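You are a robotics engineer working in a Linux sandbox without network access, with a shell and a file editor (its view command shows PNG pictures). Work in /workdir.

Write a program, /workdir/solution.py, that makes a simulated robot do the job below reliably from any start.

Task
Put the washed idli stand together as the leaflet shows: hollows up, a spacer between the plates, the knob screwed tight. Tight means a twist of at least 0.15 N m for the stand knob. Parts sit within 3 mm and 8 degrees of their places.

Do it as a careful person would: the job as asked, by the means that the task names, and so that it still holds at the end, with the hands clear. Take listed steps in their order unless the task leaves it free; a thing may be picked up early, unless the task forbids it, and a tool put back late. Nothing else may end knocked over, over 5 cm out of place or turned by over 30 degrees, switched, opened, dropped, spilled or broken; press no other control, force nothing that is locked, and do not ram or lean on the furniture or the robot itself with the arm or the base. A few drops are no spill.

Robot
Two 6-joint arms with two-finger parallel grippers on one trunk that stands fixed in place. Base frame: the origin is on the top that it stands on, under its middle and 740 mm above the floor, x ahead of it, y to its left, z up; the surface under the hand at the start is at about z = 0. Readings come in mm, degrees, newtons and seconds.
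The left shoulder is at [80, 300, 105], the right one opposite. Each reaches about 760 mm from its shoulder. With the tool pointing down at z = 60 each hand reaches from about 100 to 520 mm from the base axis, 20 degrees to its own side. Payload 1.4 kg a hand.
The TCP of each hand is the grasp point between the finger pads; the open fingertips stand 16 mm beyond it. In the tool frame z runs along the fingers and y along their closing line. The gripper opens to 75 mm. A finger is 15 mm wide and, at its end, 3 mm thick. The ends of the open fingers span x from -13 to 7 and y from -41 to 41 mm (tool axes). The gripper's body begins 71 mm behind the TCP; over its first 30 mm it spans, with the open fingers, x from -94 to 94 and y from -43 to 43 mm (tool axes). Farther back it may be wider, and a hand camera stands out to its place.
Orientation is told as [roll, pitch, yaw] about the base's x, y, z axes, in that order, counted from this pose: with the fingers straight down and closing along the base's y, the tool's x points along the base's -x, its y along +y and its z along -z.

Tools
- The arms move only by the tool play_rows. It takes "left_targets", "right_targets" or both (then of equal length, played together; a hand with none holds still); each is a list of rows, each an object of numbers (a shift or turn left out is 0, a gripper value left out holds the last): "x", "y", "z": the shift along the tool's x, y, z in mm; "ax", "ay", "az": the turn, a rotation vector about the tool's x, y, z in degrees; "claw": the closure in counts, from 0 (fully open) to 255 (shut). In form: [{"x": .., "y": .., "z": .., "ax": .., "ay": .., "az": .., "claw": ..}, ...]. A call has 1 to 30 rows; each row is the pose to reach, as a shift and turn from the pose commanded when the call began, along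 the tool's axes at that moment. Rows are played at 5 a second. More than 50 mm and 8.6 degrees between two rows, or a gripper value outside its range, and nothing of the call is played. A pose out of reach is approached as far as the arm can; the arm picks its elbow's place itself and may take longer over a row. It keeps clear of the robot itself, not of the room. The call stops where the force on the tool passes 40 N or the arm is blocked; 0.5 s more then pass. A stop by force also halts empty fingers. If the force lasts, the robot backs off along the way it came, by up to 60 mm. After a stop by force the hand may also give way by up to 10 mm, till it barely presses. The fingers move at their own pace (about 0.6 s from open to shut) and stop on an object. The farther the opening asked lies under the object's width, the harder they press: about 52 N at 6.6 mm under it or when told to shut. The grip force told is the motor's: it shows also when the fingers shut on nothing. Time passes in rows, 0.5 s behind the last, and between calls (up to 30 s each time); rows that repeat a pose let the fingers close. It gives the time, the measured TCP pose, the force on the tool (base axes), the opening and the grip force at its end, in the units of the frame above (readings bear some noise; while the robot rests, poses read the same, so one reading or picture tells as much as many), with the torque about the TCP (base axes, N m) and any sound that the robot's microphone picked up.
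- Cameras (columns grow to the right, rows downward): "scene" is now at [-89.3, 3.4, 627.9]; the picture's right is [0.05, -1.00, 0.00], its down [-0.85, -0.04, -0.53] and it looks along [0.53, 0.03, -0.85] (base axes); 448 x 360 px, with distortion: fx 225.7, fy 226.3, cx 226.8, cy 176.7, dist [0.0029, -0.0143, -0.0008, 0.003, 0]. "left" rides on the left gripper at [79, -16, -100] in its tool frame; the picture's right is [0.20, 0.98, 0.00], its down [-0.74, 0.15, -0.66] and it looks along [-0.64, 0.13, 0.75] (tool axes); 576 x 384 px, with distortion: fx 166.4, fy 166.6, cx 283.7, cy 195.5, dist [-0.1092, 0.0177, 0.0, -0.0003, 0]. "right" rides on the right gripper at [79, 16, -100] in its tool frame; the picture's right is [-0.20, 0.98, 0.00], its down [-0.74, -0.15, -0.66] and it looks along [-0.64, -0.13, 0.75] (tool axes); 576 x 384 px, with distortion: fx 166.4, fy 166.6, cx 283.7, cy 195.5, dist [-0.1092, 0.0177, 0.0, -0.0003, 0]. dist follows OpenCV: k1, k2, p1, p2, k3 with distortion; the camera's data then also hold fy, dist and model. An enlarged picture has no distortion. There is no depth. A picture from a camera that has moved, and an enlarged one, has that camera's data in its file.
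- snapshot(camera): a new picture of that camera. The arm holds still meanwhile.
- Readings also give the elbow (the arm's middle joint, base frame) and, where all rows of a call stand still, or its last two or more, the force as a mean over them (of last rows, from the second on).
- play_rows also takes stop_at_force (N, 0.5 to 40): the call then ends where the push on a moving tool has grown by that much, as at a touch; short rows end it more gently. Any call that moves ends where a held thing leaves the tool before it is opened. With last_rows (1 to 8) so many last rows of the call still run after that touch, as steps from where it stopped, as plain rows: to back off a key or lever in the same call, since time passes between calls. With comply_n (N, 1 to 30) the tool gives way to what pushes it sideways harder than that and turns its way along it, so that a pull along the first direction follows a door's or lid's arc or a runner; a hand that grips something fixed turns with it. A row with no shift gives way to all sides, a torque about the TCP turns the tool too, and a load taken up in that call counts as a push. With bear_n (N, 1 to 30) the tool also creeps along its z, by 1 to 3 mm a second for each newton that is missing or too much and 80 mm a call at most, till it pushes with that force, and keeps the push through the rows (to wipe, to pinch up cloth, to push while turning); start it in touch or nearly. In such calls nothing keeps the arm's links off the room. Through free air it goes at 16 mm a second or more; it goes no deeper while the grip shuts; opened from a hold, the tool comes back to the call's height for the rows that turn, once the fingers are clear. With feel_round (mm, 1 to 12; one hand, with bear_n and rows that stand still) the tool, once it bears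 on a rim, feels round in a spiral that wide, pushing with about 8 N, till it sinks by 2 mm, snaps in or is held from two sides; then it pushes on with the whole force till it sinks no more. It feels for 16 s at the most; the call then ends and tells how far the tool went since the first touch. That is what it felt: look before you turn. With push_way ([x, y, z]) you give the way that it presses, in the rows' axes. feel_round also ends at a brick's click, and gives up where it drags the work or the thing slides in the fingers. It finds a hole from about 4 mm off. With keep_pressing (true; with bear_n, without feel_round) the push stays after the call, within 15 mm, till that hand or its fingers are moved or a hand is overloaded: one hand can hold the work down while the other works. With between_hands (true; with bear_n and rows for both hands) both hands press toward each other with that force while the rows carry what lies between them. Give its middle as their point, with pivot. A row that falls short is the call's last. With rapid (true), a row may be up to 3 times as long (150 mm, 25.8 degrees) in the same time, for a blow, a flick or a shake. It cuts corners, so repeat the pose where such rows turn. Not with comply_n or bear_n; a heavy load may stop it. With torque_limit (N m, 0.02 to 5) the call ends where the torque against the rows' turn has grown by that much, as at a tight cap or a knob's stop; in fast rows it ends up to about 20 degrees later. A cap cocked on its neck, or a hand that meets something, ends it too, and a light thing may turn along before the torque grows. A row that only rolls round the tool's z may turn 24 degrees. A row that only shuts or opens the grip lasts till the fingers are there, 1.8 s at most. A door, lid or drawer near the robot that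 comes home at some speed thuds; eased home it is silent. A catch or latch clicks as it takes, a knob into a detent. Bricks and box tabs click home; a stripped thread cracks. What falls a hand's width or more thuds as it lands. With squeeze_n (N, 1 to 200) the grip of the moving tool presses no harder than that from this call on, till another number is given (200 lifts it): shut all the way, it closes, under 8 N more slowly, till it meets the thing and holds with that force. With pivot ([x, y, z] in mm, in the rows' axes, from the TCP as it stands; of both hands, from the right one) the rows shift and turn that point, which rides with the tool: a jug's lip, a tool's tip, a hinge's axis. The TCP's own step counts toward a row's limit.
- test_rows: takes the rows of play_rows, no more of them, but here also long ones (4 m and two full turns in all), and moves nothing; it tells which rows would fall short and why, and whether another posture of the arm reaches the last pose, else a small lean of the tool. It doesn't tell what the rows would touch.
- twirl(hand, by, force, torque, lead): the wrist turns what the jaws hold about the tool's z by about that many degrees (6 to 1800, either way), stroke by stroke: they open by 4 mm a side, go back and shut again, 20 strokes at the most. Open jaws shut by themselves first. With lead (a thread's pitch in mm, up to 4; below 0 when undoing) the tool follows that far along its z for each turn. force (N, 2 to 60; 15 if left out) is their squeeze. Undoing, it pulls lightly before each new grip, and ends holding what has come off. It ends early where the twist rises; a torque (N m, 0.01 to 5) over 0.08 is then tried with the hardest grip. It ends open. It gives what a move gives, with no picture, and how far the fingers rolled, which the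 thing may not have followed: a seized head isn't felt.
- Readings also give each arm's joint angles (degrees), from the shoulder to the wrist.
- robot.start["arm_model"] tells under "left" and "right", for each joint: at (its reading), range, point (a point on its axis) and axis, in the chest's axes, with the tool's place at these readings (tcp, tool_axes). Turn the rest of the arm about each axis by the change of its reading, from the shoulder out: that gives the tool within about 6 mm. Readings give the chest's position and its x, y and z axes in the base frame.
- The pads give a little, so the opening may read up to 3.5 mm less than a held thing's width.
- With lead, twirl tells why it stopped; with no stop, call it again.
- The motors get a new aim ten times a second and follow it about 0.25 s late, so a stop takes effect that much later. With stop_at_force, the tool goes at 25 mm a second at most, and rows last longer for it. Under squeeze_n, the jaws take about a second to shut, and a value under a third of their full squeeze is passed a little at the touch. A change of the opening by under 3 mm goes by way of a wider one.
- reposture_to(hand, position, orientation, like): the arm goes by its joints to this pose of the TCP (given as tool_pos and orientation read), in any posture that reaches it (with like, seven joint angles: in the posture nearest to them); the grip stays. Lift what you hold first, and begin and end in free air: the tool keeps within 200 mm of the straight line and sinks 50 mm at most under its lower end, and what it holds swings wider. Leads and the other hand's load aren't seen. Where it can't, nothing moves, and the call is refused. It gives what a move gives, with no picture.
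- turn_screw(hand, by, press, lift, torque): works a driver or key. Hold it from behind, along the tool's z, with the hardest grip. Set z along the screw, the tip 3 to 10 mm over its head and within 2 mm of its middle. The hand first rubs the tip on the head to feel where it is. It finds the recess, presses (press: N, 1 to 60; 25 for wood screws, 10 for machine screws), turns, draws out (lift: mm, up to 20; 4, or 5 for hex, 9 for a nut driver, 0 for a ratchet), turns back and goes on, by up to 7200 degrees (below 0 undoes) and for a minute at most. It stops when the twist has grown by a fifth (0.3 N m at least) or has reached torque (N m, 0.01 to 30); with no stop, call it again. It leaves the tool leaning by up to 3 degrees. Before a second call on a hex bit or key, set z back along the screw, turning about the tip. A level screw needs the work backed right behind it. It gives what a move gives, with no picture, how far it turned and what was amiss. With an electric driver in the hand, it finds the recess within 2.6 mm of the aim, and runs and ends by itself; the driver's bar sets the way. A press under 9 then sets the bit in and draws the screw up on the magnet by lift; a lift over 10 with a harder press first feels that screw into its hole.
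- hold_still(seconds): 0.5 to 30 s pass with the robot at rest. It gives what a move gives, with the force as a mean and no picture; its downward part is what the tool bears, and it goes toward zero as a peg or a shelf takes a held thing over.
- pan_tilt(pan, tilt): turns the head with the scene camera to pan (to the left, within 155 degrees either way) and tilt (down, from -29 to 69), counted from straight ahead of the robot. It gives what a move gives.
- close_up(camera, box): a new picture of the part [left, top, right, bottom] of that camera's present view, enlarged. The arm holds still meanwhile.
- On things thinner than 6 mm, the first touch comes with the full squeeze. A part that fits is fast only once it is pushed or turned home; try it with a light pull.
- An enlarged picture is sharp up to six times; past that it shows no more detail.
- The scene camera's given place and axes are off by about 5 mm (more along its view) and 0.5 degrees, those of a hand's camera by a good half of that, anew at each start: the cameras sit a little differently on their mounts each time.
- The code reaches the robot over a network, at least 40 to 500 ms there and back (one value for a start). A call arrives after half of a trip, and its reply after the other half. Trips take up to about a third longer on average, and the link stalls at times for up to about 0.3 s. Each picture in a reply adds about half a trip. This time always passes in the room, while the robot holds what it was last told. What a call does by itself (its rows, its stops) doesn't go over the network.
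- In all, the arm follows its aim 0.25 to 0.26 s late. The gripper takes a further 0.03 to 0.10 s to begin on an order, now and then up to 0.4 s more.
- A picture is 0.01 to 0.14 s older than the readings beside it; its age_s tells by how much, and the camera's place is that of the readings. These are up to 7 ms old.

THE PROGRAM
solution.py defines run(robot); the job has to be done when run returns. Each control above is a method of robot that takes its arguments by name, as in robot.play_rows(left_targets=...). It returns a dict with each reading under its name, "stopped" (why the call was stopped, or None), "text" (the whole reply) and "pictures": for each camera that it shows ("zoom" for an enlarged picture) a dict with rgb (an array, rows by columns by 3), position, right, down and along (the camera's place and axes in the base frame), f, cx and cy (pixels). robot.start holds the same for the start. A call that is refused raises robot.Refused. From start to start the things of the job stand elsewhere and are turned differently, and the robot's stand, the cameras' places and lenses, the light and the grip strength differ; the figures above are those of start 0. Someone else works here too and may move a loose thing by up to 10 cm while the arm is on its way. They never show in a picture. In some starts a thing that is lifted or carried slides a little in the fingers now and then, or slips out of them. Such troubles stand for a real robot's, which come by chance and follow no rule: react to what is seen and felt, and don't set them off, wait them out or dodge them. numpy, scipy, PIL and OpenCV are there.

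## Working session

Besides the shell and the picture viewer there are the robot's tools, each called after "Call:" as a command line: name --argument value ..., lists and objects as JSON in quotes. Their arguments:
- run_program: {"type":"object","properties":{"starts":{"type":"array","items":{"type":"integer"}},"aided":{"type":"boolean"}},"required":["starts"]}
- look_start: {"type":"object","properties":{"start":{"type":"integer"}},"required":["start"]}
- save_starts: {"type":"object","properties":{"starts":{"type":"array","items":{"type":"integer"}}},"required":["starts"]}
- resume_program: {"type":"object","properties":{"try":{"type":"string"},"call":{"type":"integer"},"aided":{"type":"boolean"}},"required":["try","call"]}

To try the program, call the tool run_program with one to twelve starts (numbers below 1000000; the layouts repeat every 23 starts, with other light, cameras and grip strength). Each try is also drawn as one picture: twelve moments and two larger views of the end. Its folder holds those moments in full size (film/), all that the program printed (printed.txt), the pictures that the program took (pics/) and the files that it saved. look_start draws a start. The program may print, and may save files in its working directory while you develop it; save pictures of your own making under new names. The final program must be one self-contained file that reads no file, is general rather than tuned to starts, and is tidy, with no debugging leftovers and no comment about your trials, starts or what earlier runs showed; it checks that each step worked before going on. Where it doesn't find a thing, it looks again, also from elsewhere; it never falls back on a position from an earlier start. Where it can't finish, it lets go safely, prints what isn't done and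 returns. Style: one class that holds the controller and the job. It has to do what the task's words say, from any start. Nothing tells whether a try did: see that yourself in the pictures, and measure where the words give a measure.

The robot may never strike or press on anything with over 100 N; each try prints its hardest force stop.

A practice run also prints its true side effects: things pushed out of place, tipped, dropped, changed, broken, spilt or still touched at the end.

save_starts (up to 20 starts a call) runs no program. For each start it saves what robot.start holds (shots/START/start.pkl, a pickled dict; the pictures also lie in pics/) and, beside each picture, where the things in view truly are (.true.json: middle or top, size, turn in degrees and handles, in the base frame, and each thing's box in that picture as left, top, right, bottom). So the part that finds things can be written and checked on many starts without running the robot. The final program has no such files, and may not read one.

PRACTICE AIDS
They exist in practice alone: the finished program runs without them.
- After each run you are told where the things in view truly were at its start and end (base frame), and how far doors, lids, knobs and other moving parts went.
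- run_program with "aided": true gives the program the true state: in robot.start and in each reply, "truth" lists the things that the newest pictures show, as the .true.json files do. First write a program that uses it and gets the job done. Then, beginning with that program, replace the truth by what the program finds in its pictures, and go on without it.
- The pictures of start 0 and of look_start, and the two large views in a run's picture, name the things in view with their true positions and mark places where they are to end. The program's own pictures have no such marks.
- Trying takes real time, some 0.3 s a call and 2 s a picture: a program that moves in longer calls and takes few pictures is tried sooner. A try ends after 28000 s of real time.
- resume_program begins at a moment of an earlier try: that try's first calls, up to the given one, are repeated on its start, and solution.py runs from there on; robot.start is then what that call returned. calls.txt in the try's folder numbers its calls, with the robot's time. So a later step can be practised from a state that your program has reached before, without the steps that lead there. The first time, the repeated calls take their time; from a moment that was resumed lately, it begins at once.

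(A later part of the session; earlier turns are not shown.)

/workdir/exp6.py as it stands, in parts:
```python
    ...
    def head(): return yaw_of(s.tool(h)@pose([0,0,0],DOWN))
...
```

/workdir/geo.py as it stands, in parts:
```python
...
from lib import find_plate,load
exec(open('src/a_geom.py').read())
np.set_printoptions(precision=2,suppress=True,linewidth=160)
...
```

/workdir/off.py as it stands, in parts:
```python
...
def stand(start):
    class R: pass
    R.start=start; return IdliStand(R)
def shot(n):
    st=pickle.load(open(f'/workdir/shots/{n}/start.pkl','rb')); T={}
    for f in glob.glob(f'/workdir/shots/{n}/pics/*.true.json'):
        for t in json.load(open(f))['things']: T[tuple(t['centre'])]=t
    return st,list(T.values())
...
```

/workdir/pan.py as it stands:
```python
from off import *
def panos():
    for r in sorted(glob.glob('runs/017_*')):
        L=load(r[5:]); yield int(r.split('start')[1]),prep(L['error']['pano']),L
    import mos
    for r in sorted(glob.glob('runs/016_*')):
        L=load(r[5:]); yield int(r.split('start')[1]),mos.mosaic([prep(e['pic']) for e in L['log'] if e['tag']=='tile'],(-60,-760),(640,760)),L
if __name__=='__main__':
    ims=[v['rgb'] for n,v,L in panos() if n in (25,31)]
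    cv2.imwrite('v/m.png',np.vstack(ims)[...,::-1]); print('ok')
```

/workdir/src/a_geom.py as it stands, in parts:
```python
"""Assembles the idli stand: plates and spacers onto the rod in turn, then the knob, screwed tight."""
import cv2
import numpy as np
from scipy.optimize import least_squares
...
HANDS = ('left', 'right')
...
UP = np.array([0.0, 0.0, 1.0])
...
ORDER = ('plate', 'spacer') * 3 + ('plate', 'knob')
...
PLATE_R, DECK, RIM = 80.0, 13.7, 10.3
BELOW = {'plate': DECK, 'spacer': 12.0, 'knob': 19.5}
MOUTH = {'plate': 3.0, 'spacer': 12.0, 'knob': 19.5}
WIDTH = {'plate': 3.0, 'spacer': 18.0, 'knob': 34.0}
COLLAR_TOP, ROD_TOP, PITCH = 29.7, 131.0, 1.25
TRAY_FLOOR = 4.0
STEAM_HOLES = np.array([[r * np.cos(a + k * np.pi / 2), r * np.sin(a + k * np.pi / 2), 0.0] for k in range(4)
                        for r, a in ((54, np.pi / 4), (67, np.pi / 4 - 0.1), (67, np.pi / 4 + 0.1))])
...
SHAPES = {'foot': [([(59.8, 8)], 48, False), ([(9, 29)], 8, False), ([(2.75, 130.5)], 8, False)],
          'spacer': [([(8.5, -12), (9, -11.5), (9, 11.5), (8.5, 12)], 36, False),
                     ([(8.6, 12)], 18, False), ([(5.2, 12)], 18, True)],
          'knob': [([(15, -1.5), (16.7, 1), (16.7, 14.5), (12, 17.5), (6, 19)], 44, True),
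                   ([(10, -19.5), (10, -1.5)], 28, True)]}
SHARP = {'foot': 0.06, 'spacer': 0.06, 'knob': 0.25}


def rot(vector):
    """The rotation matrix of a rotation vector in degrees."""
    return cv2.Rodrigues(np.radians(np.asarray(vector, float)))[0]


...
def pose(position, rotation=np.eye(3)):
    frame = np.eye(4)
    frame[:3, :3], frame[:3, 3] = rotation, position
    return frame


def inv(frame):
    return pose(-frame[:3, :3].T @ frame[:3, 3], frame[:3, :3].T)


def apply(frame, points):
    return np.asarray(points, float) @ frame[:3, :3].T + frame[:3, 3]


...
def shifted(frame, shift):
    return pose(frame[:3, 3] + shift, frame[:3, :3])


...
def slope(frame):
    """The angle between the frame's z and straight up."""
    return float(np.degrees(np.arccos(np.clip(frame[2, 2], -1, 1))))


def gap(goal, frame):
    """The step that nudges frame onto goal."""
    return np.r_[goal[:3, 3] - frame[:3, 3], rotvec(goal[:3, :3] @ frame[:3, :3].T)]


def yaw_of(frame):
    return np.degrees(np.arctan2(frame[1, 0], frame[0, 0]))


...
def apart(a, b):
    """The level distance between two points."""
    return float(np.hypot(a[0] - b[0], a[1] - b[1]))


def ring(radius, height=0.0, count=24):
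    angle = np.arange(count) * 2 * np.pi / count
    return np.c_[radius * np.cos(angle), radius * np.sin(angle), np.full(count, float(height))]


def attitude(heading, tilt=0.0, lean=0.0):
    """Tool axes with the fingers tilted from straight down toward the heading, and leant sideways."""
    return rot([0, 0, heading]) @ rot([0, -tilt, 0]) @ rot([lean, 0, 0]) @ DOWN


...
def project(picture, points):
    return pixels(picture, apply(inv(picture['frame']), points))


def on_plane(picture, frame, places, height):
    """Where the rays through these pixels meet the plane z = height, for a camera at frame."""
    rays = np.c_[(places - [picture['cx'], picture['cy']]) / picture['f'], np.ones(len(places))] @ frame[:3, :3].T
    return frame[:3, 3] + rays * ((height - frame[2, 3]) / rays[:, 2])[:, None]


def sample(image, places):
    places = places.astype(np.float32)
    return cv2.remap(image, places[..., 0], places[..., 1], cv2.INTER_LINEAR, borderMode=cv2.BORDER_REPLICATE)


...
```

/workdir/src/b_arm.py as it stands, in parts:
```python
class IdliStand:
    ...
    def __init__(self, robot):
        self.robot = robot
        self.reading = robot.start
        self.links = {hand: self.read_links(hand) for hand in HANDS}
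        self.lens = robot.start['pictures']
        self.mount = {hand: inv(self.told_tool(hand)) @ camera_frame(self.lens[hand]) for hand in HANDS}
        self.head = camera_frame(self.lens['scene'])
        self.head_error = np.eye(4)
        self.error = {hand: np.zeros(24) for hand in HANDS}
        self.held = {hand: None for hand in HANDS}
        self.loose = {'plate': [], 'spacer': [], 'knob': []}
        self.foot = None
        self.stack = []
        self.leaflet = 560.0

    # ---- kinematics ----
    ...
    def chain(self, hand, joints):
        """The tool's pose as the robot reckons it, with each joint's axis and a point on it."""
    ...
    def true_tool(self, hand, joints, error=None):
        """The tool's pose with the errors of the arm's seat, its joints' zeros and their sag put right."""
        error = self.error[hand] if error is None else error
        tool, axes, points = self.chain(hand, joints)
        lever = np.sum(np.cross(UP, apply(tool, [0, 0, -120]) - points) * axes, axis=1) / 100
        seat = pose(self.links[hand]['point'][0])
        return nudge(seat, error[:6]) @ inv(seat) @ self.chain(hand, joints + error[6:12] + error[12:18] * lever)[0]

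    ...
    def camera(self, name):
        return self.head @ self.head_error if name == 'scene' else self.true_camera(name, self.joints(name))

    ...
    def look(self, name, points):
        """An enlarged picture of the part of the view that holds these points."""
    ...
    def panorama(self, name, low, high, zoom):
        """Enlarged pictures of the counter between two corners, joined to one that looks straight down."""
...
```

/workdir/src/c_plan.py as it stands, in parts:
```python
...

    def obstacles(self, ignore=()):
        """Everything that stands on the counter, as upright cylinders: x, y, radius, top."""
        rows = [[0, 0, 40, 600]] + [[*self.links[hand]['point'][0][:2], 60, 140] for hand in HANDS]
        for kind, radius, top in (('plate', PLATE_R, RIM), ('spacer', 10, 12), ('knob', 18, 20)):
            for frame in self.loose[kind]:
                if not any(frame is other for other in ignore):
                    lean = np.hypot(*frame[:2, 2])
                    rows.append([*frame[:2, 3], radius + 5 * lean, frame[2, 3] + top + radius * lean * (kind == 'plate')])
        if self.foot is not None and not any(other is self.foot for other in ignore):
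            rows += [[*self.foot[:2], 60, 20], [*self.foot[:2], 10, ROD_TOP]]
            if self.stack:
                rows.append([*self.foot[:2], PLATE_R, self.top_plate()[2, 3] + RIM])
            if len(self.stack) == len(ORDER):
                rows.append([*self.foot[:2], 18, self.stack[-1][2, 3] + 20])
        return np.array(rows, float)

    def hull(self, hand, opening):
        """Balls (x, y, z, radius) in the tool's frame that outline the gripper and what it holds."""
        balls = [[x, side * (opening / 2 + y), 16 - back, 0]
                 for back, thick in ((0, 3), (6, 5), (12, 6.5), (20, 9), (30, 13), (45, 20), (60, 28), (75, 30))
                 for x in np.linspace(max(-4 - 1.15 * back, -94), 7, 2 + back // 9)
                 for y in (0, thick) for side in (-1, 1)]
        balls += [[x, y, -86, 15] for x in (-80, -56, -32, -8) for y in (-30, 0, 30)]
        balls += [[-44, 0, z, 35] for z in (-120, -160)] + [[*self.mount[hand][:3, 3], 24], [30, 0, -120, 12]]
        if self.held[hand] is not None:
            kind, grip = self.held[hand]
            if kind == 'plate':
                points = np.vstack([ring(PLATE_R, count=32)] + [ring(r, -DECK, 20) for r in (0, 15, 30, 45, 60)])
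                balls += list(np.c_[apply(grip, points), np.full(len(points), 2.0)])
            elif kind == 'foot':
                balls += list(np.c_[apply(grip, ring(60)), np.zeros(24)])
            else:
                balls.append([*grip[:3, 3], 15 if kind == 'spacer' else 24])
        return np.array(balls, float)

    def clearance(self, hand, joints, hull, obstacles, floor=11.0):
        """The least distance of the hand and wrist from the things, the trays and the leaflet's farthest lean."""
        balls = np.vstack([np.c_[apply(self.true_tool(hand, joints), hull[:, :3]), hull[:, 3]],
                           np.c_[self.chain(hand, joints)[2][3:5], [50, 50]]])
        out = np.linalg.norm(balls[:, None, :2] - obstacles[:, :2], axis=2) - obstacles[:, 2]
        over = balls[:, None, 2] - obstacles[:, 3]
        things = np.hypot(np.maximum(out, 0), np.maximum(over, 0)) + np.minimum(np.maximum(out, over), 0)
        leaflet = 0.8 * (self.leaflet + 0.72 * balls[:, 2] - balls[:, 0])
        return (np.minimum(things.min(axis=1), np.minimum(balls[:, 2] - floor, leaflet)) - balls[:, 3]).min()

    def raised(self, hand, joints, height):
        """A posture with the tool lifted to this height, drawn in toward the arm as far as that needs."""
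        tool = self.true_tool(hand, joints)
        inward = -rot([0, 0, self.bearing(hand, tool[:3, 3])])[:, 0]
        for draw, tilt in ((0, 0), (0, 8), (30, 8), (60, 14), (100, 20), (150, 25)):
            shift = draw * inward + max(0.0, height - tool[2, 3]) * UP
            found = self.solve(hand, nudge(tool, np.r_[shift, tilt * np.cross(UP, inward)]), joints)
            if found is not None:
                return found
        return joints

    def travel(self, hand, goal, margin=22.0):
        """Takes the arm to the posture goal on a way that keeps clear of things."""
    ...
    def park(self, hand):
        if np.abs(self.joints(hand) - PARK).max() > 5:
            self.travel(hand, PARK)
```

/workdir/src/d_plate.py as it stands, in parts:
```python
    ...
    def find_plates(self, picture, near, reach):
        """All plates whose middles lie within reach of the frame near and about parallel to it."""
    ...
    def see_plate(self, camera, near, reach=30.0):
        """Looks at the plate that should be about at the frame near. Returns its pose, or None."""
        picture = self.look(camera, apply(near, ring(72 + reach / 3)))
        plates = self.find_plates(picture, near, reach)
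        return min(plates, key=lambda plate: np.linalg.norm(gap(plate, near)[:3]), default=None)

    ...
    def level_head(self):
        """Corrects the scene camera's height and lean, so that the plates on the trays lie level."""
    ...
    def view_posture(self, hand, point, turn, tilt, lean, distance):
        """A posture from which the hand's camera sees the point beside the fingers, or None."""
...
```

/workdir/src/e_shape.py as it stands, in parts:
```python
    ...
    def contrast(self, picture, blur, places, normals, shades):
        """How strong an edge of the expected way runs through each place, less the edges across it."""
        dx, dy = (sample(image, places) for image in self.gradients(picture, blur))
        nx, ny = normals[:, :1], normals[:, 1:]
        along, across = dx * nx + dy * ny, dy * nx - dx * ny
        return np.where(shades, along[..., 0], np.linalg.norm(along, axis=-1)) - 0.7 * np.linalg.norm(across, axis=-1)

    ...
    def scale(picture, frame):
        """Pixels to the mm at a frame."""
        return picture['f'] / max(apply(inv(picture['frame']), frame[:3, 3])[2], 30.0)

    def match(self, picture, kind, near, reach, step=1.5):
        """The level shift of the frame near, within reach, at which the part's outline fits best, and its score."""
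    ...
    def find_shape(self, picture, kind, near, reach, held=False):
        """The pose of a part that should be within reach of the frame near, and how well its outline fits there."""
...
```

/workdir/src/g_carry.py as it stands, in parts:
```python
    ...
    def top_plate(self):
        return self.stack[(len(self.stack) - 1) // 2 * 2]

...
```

View /workdir/v/m.png

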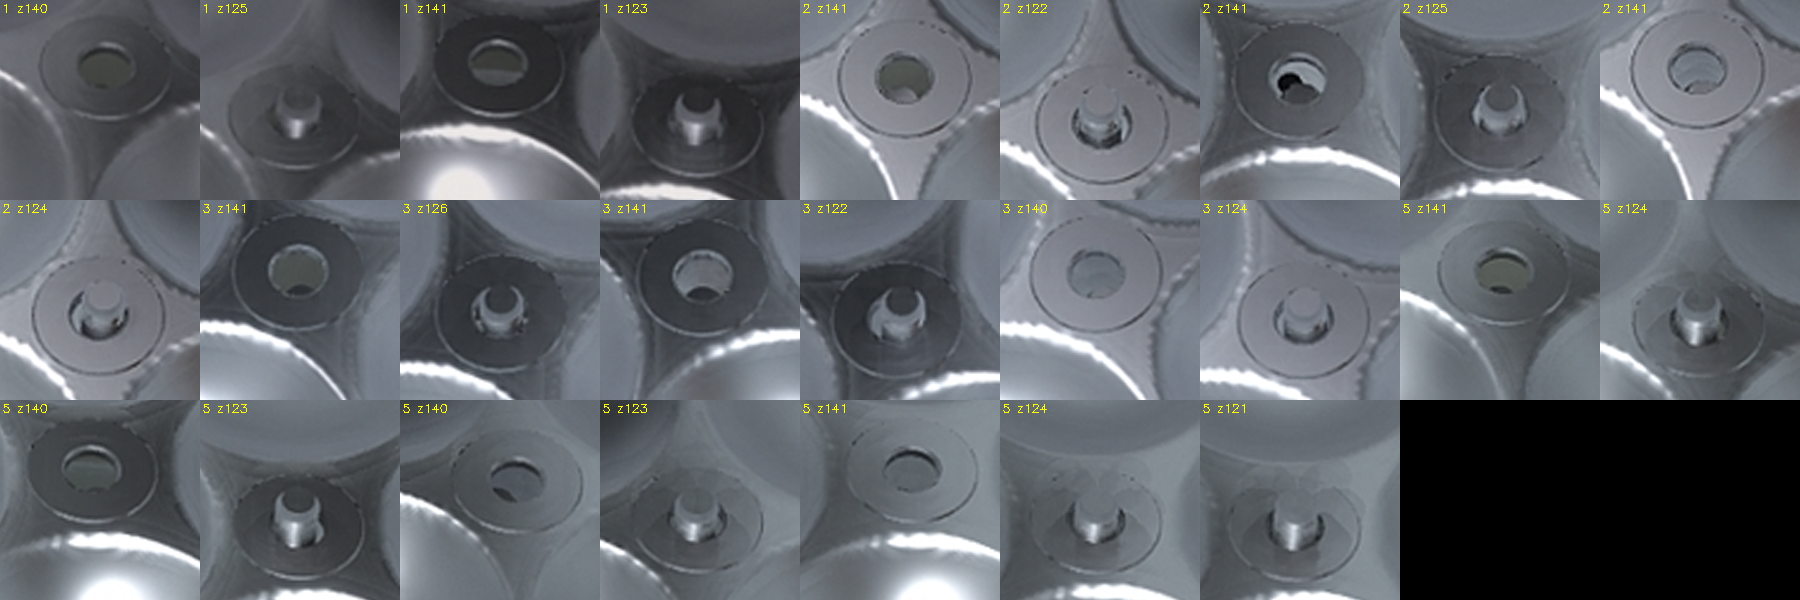

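```bash
cd /workdir && cp -r src src_old1 && python3 - <<'E'
s=open('src/a_geom.py').read()
s=s.replace(", cv2.INTER_LINEAR, borderMode=cv2.BORDER_REPLICATE)",", cv2.INTER_LINEAR)")
s=s.replace("BELOW = {'plate': DECK,","BELOW = {'foot': 0.0, 'plate': DECK,")
s=s.replace('''def attitude(''','''def footing(kind, rotation):
    """The height of a part's frame over the floor that it rests on when it is turned like this."""
    if kind == 'plate':
        return DECK
    points = np.vstack([ring(*sizes) for rings, _, _ in SHAPES[kind] for sizes in rings])
    return max(0.0, -(points @ rotation[2]).min())


def attitude(''')
open('src/a_geom.py','w').write(s)

s=open('src/b_arm.py').read()
s=s.replace("        self.leaflet = 560.0\n","        self.bounds = []\n        self.view = None\n")
open('src/b_arm.py','w').write(s)

s=open('src/c_plan.py').read()
a=s.index('    def obstacles('); b=s.index('    def hull(')
s=s[:a]+'''    def obstacles(self, ignore=()):
        """Everything that stands on the counter, as upright cylinders: x, y, radius, top."""
        def counts(thing):
            return not any(thing is other for other in ignore)

        rows = [[0, 0, 40, 600], [0, 0, 55, 25]]
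        for hand in HANDS:
            x, y = self.links[hand]['point'][0][:2]
            rows += [[x, y, 60, 140], [x, y - 65, 40, 12], [x, y + 65, 40, 12]]
        for kind, radius, top in (('plate', PLATE_R, RIM), ('spacer', 10, 12), ('knob', 18, 20)):
            for frame in filter(counts, self.loose[kind]):
                lean = np.hypot(*frame[:2, 2])
                rows.append([*frame[:2, 3], radius + 5 * lean, frame[2, 3] + top + radius * lean * (kind == 'plate')])
        if self.foot is not None and counts(self.foot):
            rows += [[*self.foot[:2], 60, 12], [*self.foot[:2], 30, 22], [*self.foot[:2], 10, ROD_TOP]]
            if self.stack and counts(self.top_plate()):
                rows.append([*self.foot[:2], PLATE_R, self.top_plate()[2, 3] + RIM])
            if len(self.stack) == len(ORDER):
                rows.append([*self.foot[:2], 18, self.stack[-1][2, 3] + 20])
        return np.array(rows, float)

'''+s[b:]
s=s.replace('''            elif kind == 'foot':
                balls += list(np.c_[apply(grip, ring(60)), np.zeros(24)])
''','')
a=s.index('    def clearance('); b=s.index('    def raised(')
s=s[:a]+'''    def clearance(self, hand, joints, hull, obstacles, floor=11.0):
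        """The least distance of the hand and wrist from the things, the floor given, the walls and the leaflet."""
        balls = np.vstack([np.c_[apply(self.true_tool(hand, joints), hull[:, :3]), hull[:, 3]],
                           np.c_[self.chain(hand, joints)[2][3:5], [50, 50]]])
        out = np.linalg.norm(balls[:, None, :2] - obstacles[:, :2], axis=2) - obstacles[:, 2]
        over = balls[:, None, 2] - obstacles[:, 3]
        things = np.hypot(np.maximum(out, 0), np.maximum(over, 0)) + np.minimum(np.maximum(out, over), 0)
        room = np.minimum(things.min(axis=1), balls[:, 2] - floor)
        for board, width in self.bounds:
            local = apply(inv(board), balls[:, :3])
            room = np.minimum(room, np.maximum(-local[:, 0], np.abs(local[:, 1]) - width / 2))
        return (room - balls[:, 3]).min()

'''+s[b:]
open('src/c_plan.py','w').write(s)
E
cat > src/f_survey.py <<'E'
    # ---- taking stock ----

    def see(self, kind, camera, near, held=False, least=None):
        """Looks at a part that should be about at the frame near. Returns its pose, or None."""
        if kind == 'plate':
            return self.see_plate(camera, near)
        around = np.r_[ring(75), ring(10, ROD_TOP)] if kind == 'foot' else ring(WIDTH[kind] + 4, 0)
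        picture = self.look(camera, apply(near, np.r_[around, around[:, [2, 1, 0]]] if kind != 'foot' else around))
        frame, quality = self.find_shape(picture, kind, near, 10, held)
        return frame if quality > (least or SURE[kind]) else None

    def find_edge(self, heading, nearest, sign):
        """The best straight edge beyond nearest at which the brightness steps up (1) or down (-1) along the heading.

        Returns a frame in its middle whose x points across it, and the share of it that is clear."""
        grid = np.stack(np.meshgrid(np.arange(nearest, nearest + 330, 1.5), np.arange(-640, 640, 4.0), 0), -1)[:, :, 0]
        best = None, 0.0
        for turn in np.arange(heading - 5, heading + 5.1, 0.5):
            axes = rot([0, 0, turn])
            normal = sign * (self.view['frame'][:3, :3].T @ axes[:, 0])[None, :2]
            steps = self.contrast(self.view, 3.0, project(self.view, grid @ axes.T), normal, True)
            scores = cv2.blur(np.tanh(steps / 0.12), (1, int(LEAFLET / 4)))
            if scores.max() > best[1]:
                best = pose(axes @ grid[np.unravel_index(scores.argmax(), scores.shape)], axes), scores.max()
        return best

    def find_bounds(self):
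        """Finds the side walls and the leaflet, which leans back from its lower edge."""
        self.bounds = []
        for side in (-1, 1):
            outermost = max([280.0] + [side * plate[1, 3] for plate in self.loose['plate']])
            wall, share = self.find_edge(90 * side, outermost + 120, -1)
            if share > 0.4:
                self.bounds.append((wall, np.inf))
        edge, share = self.find_edge(0, 350, 1)
        if share > 0.4:
            self.bounds.append((edge @ pose([-3, 0, 0], rot([0, LEAFLET_LEAN, 0])), LEAFLET + 20))

    def patch(self, point, radius):
        """The colours of the last panorama on rings round a point of the counter."""
        points = np.array([ring(r) for r in np.linspace(radius / 2, radius, 8)]) + point * [1, 1, 0]
        return sample(self.view['colour'], project(self.view, points)).reshape(-1, 3)

    def floor(self, point):
        """The height of what things stand on at this point: a green tray or the counter."""
        def green(colours):
            return np.log((2 * colours[:, 1] + 1) / (colours[:, 0] + colours[:, 2] + 1))

        counter = np.median(green(self.patch(np.array([150.0, 0, 0]), 140)))
        return TRAY_FLOOR if np.mean(green(self.patch(point, 20)) > counter + 0.1) > 0.35 else 0.0

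    @staticmethod
    def attitudes(kind, fallen):
        """The ways in which a part can be turned when at rest."""
        if not fallen or kind == 'foot':
            return [np.eye(3)]
        lying = [rot([0, 0, heading]) @ rot([0, 90, 0]) for heading in range(0, 180 if kind == 'spacer' else 360, 15)]
        return [np.eye(3)] + lying + ([rot([180, 0, 0])] if kind == 'knob' else [])

    def taken(self, view, kind, frame):
        """Whether the frame shows, in a panorama, at the same place as something else that is known."""
        places = [(part[:3, 3], 30 if other == 'knob' else 22) for other in ('spacer', 'knob') for part in self.loose[other]]
        places += [(plate[:3, 3], 100 if kind == 'foot' else 10) for plate in self.loose['plate']]
        places += [(self.links[hand]['point'][0] * [1, 1, 0] + height * UP, 45) for hand in HANDS for height in (0, 60, 120)]
        if self.foot is not None:
            places += [(self.foot + height * UP, 14) for height in range(20, 150, 10)]
        here = project(view, frame[:3, 3])
        beyond = any(apply(inv(board), frame[:3, 3])[0] > 0 and abs(apply(inv(board), frame[:3, 3])[1]) < width / 2
                     for board, width in self.bounds)
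        return beyond or any(np.linalg.norm(project(view, point) - here) < radius * self.scale(view, pose(point))
                             for point, radius in places)

    def scan(self, view, kind, fallen):
        """Yields the poses at which a part seems to rest in a panorama, the likeliest first."""
        rows, columns = np.mgrid[30:view['grey'].shape[0]:60, 30:view['grey'].shape[1]:60].reshape(2, -1)
        middles = np.c_[columns, rows][view['grey'][rows, columns] > 0]
        floors = list(on_plane(view, view['frame'], middles, TRAY_FLOOR / 2))
        if fallen and self.stack:
            floors += [self.top_plate()[:3, 3] + point for point in ring(42, -8, 8)]
        found = [self.match(view, kind, pose(point + footing(kind, axes) * UP, axes), 25, 2.0 if fallen else 1.5)
                 for point in floors for axes in self.attitudes(kind, fallen)]
        offered = []
        for frame, score in sorted(found, key=lambda entry: -entry[1]):
            if score < SURE[kind] + 0.1:
                return
            if not self.taken(view, kind, frame) and all(apart(frame[:3, 3], other) > 15 for other in offered):
                offered.append(frame[:3, 3])
                yield frame

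    def grounded(self, kind, frame, eye):
        """The frame moved along the line of sight to the height at which the part rests there."""
        height = footing(kind, frame[:3, :3])
        if frame[2, 3] - height > TRAY_FLOOR + 5:
            return frame
        height += 0.0 if kind == 'foot' else self.floor(frame[:3, 3])
        return shifted(frame, (frame[:3, 3] - eye) * (height - frame[2, 3]) / (frame[2, 3] - eye[2]))

    def missing(self, kind):
        if kind == 'foot':
            return int(self.foot is None)
        return ORDER[len(self.stack):].count(kind) - len(self.loose[kind]) - sum(
            held is not None and held[0] == kind for held in self.held.values())

    def sort_plates(self, plates):
        """Tells the stand's top plate from the loose ones, among plates that are seen."""
        for plate in plates:
            if self.stack and abs(plate[2, 3] - self.top_plate()[2, 3]) < 5 and slope(plate) < 5 and self.foot is None:
                self.place_stand(plate)
            elif all(np.linalg.norm(gap(plate, other)[:3]) > 10 for other in self.loose['plate'] + self.stack[::2]):
                self.loose['plate'].append(plate)

    def survey(self):
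        """Finds the stand and the parts that stand upright in view of the head."""
        for hand in HANDS:
            self.park(hand)
        first = self.view is None
        self.view = self.panorama('scene', *COUNTER, zoom=4.4)
        self.foot, self.loose = None, {kind: [] for kind in self.loose}
        plates = self.find_plates(self.view, pose([300, 0, TRAY_FLOOR + DECK]), 900)
        self.sort_plates(filter(is_found, [self.see_plate('scene', plate) for plate in plates]))
        if first and self.loose['plate']:
            before = self.camera('scene')
            self.level_head()
            self.view['frame'] = self.camera('scene') @ inv(before) @ self.view['frame']
        self.find_bounds()
        for kind in ('knob', 'spacer') if self.stack else ('foot', 'knob', 'spacer'):
            for frame in self.scan(self.view, kind, fallen=False) if self.missing(kind) > 0 else ():
                self.note(kind, self.see(kind, 'scene', self.grounded(kind, frame, self.view['frame'][:3, 3])))
                if self.missing(kind) <= 0:
                    break

    def note(self, kind, frame):
        if frame is not None and kind == 'foot':
            self.place_stand(frame)
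        elif frame is not None:
            self.loose[kind].append(frame)

    def peer(self, point, distance):
        """Takes a free hand's camera over a point. Returns the hand, or None."""
        for hand in sorted(HANDS, key=lambda hand: apart(point, self.links[hand]['point'][0])):
            for turn, tilt in ((0, -15), (0, 5), (50, 0), (-50, 0), (0, 25), (80, 10), (-80, 10), (0, 40)):
                joints = None if self.held[hand] else self.view_posture(hand, point, turn, tilt, 0, distance)
                if joints is not None:
                    self.park(other_hand(hand))
                    self.travel(hand, joints)
                    return hand
        return None

    def inspect(self, kind, frame):
        """Looks closely at what seems to be a part. Returns the pose that fits best if it is one, else None."""
        hand = self.peer(frame[:3, 3], 200)
        if hand is None:
            return None
        picture = self.look(hand, apply(pose(frame[:3, 3]), ring(90 if kind == 'foot' else 45)))
        floor = frame[:3, 3] - footing(kind, frame[:3, :3]) * UP
        fits = [self.find_shape(picture, kind, pose(floor + footing(kind, axes) * UP, axes), 14)
                for axes in self.attitudes(kind, fallen=True)]
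        frame, quality = max(fits, key=lambda fit: fit[1])
        return frame if quality > SURE[kind] + 0.1 else None

    def search(self):
        """Looks for whatever is missing, fallen or not: in the head's view, then from the hands."""
        def views():
            yield self.view
            for point in self.hidden_places():
                hand = self.peer(point, 260)
                if hand is not None:
                    yield self.panorama(hand, point[:2] - 170, point[:2] + 170, zoom=2.5)

        def wanted():
            return [kind for kind in ('plate', 'foot', 'knob', 'spacer') if self.missing(kind) > 0]

        for view in views() if wanted() else ():
            for kind in wanted():
                if kind == 'plate' or kind == 'foot' and self.stack:
                    self.sort_plates(self.find_plates(view, pose([300, 0, TRAY_FLOOR + DECK]), 900))
                    continue
                for frame in islice(self.scan(view, kind, fallen=True), 3):
                    self.note(kind, self.inspect(kind, self.grounded(kind, frame, view['frame'][:3, 3])))
                    if self.missing(kind) <= 0:
                        break
            if not wanted():
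                return

    def hidden_places(self):
        """Points in the head's blind areas: behind the shoulders and the stand, then all over the counter."""
        eye = self.camera('scene')[:3, 3]
        screens = [self.links[hand]['point'][0][:2] for hand in HANDS[::-1]] + ([] if self.foot is None else [self.foot[:2]])
        places = [screen + 130 * (screen - eye[:2]) / apart(screen, eye) for screen in screens]
        places += [(x, side * y) for side in (-1, 1) for x, y in ((60, 480), (260, 560), (460, 420), (320, 200), (100, 110))]
        return [np.array([*place, 0.0]) for place in places]

E
python3 - <<'E'
s=open('/workdir/src/a_geom.py').read()
s=s.replace("import cv2\n","from itertools import islice\n\nimport cv2\n",1)
s=s.replace("SHARP = {'foot': 0.06, 'spacer': 0.06, 'knob': 0.25}\n","SHARP = {'foot': 0.06, 'spacer': 0.06, 'knob': 0.15}\nSURE = {'foot': 0.55, 'spacer': 0.58, 'knob': 0.42}\n")
s=s.replace("TRAY_FLOOR = 4.0\n","TRAY_FLOOR, LEAFLET, LEAFLET_LEAN = 4.0, 420.0, 35.0\n")
s=s.replace("\nORDER = ","COUNTER = (-60.0, -780.0), (640.0, 780.0)\n\nORDER = ")
s=s.replace('''def rot(vector):''','''def other_hand(hand):
    return HANDS[1 - HANDS.index(hand)]


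def is_found(thing):
    return thing is not None


def rot(vector):''')
open('/workdir/src/a_geom.py','w').write(s)
E
cat > t12.py <<'E'
from t5 import *
W={23:(598,-594),24:(543,-589),25:(578,-592),26:(556,-608),27:(612,-635),28:(535,-586),29:(635,-704),30:(535,-611),31:(526,-594),32:(729,-435),33:(714,-549),34:(428,0)}
for n,v,L in panos():
    s=stand(L['start']); T=L['error']['T']; s.view=v
    s.loose['plate']=s.find_plates(v,pose([300,0,17.7]),900); before=s.camera('scene'); s.level_head(); v['frame']=s.camera('scene')@inv(before)@v['frame']
    t0=time.time(); o=max(p[1,3] for p in s.loose['plate']),max(-p[1,3] for p in s.loose['plate'])
    E=[s.find_edge(90,o[0]+120,-1),s.find_edge(-90,o[1]+120,-1),s.find_edge(0,350,1)]; s.find_bounds()
    lf=[t for t in shot(n%23)[1] if 'leaf' in t['name']][0]['centre']
    print(n,' '.join('(%.0f %.0f %.1f %.2f)'%(*F[:2,3],yaw_of(F),q) for F,q in E),'true',W.get(n),lf[0]-96,lf[1],end=' ')
    out=[]
    for kind in ('foot','knob','spacer'):
        for F in s.scan(v,kind,False):
            G=s.grounded(kind,F,v['frame'][:3,3]); t=min((t for t in T if kind in t['name']),key=lambda t:apart(t['centre'],G[:3,3]))
            ok=apart(t['centre'],G[:3,3])<20 and (kind=='foot' or abs(t['centre'][2]-G[2,3])<1.5)
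            out.append(kind[0]+('' if ok else '!%s'%G[:3,3]))
            if kind=='foot': s.foot=G[:3,3]; break
            s.loose[kind].append(G)
    print(''.join(out),'%.0fs'%(time.time()-t0))
E
python3 t12.py
```

```text
23 (238 649 90.5 0.97) (189 -540 -89.5 0.97) (564 61 0.5 0.98) true (598, -594) 550.0 55.0 fksss 10s
24 (196 546 90.0 0.98) (204 -642 -90.0 0.90) (561 -70 1.0 1.00) true (543, -589) 555.0 -71.0 fksss 10s
25 (168 592 90.0 0.98) (412 -598 -90.0 0.93) (511 -43 1.0 1.00) true (578, -592) 502.0 -38.0 fkss 9s
26 (224 547 90.0 0.97) (196 -643 -90.0 0.94) (552 -48 0.0 1.00) true (556, -608) 549.0 -50.0 fksss 13s
27 (212 646 90.0 0.96) (229 -543 -89.5 0.95) (554 52 0.0 1.00) true (612, -635) 549.0 50.0 fksss 13s
28 (232 541 90.0 0.97) (220 -648 -90.0 0.92) (558 -56 0.0 1.00) true (535, -586) 549.0 -50.0 fksss 13s
29 (232 552 90.0 0.97) (190 -638 -89.5 0.91) (554 -66 -1.0 1.00) true (635, -704) 549.0 -75.0 fksss 14s
30 (215 547 90.5 0.97) (226 -642 -89.5 0.91) (557 -48 0.0 1.00) true (535, -611) 549.0 -50.0 fksss 12s
31 (200 542 90.0 0.98) (244 -647 -90.0 0.93) (514 -52 0.0 1.00) true (526, -594) 499.0 -50.0 fkss 13s
32 (448 749 90.0 0.93) (288 -441 -90.0 0.93) (536 75 2.5 0.97) true (729, -435) 539.0 76.0 fksss 13s
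33 (260 641 90.0 0.97) (228 -549 -90.0 0.97) (546 44 0.0 1.00) true (714, -549) 549.0 50.0 fksss 14s
34 (316 440 89.5 0.97) (629 -754 -90.5 0.86) (544 -215 3.5 1.00) true (428, 0) 539.0 -200.0 fksss 12s
35 (248 544 90.0 0.96) (588 -639 -94.5 0.67) (554 -52 0.0 1.00) true None 549.0 -50.0 fksss 14s
36 (284 499 90.0 0.96) (412 -581 -85.0 0.50) (557 -102 -1.0 1.00) true None 554.0 -107.0 fksss 12s
37 (90 759 95.0 0.44) (636 -496 -90.0 0.90) (505 100 -0.5 1.00) true None 499.0 100.0 fksss 12s
38 (212 548 90.0 0.93) (562 -610 -92.5 0.42) (544 -48 0.0 1.00) true None 549.0 -50.0 fkss 12s
39 (232 594 90.0 0.97) (264 -597 -90.0 0.92) (509 -16 0.0 1.00) true None 500.0 -11.0 fksss 13s
40 (269 540 89.5 0.97) (599 -623 -93.5 0.41) (514 -76 -0.5 1.00) true None 507.0 -68.0 fksss 12s
41 (578 647 92.0 0.75) (241 -539 -89.5 0.93) (560 48 0.0 1.00) true None 554.0 39.0 fksss 13s
42 (511 550 90.5 0.95) (594 -624 -94.0 0.62) (556 -43 0.5 1.00) true None 549.0 -50.0 fksss 11s
43 (608 612 90.0 0.43) (507 -543 -90.5 0.90) (556 51 -0.5 1.00) true None 549.0 50.0 fkss 11s
44 (188 599 90.0 0.97) (173 -591 -89.5 0.95) (546 4 0.0 1.00) true None 549.0 0.0 fksss 13s
45 (424 449 90.0 0.94) (185 -758 -93.0 0.20) (545 -167 1.0 0.76) true None 540.0 -260.0 fkss 12s
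```

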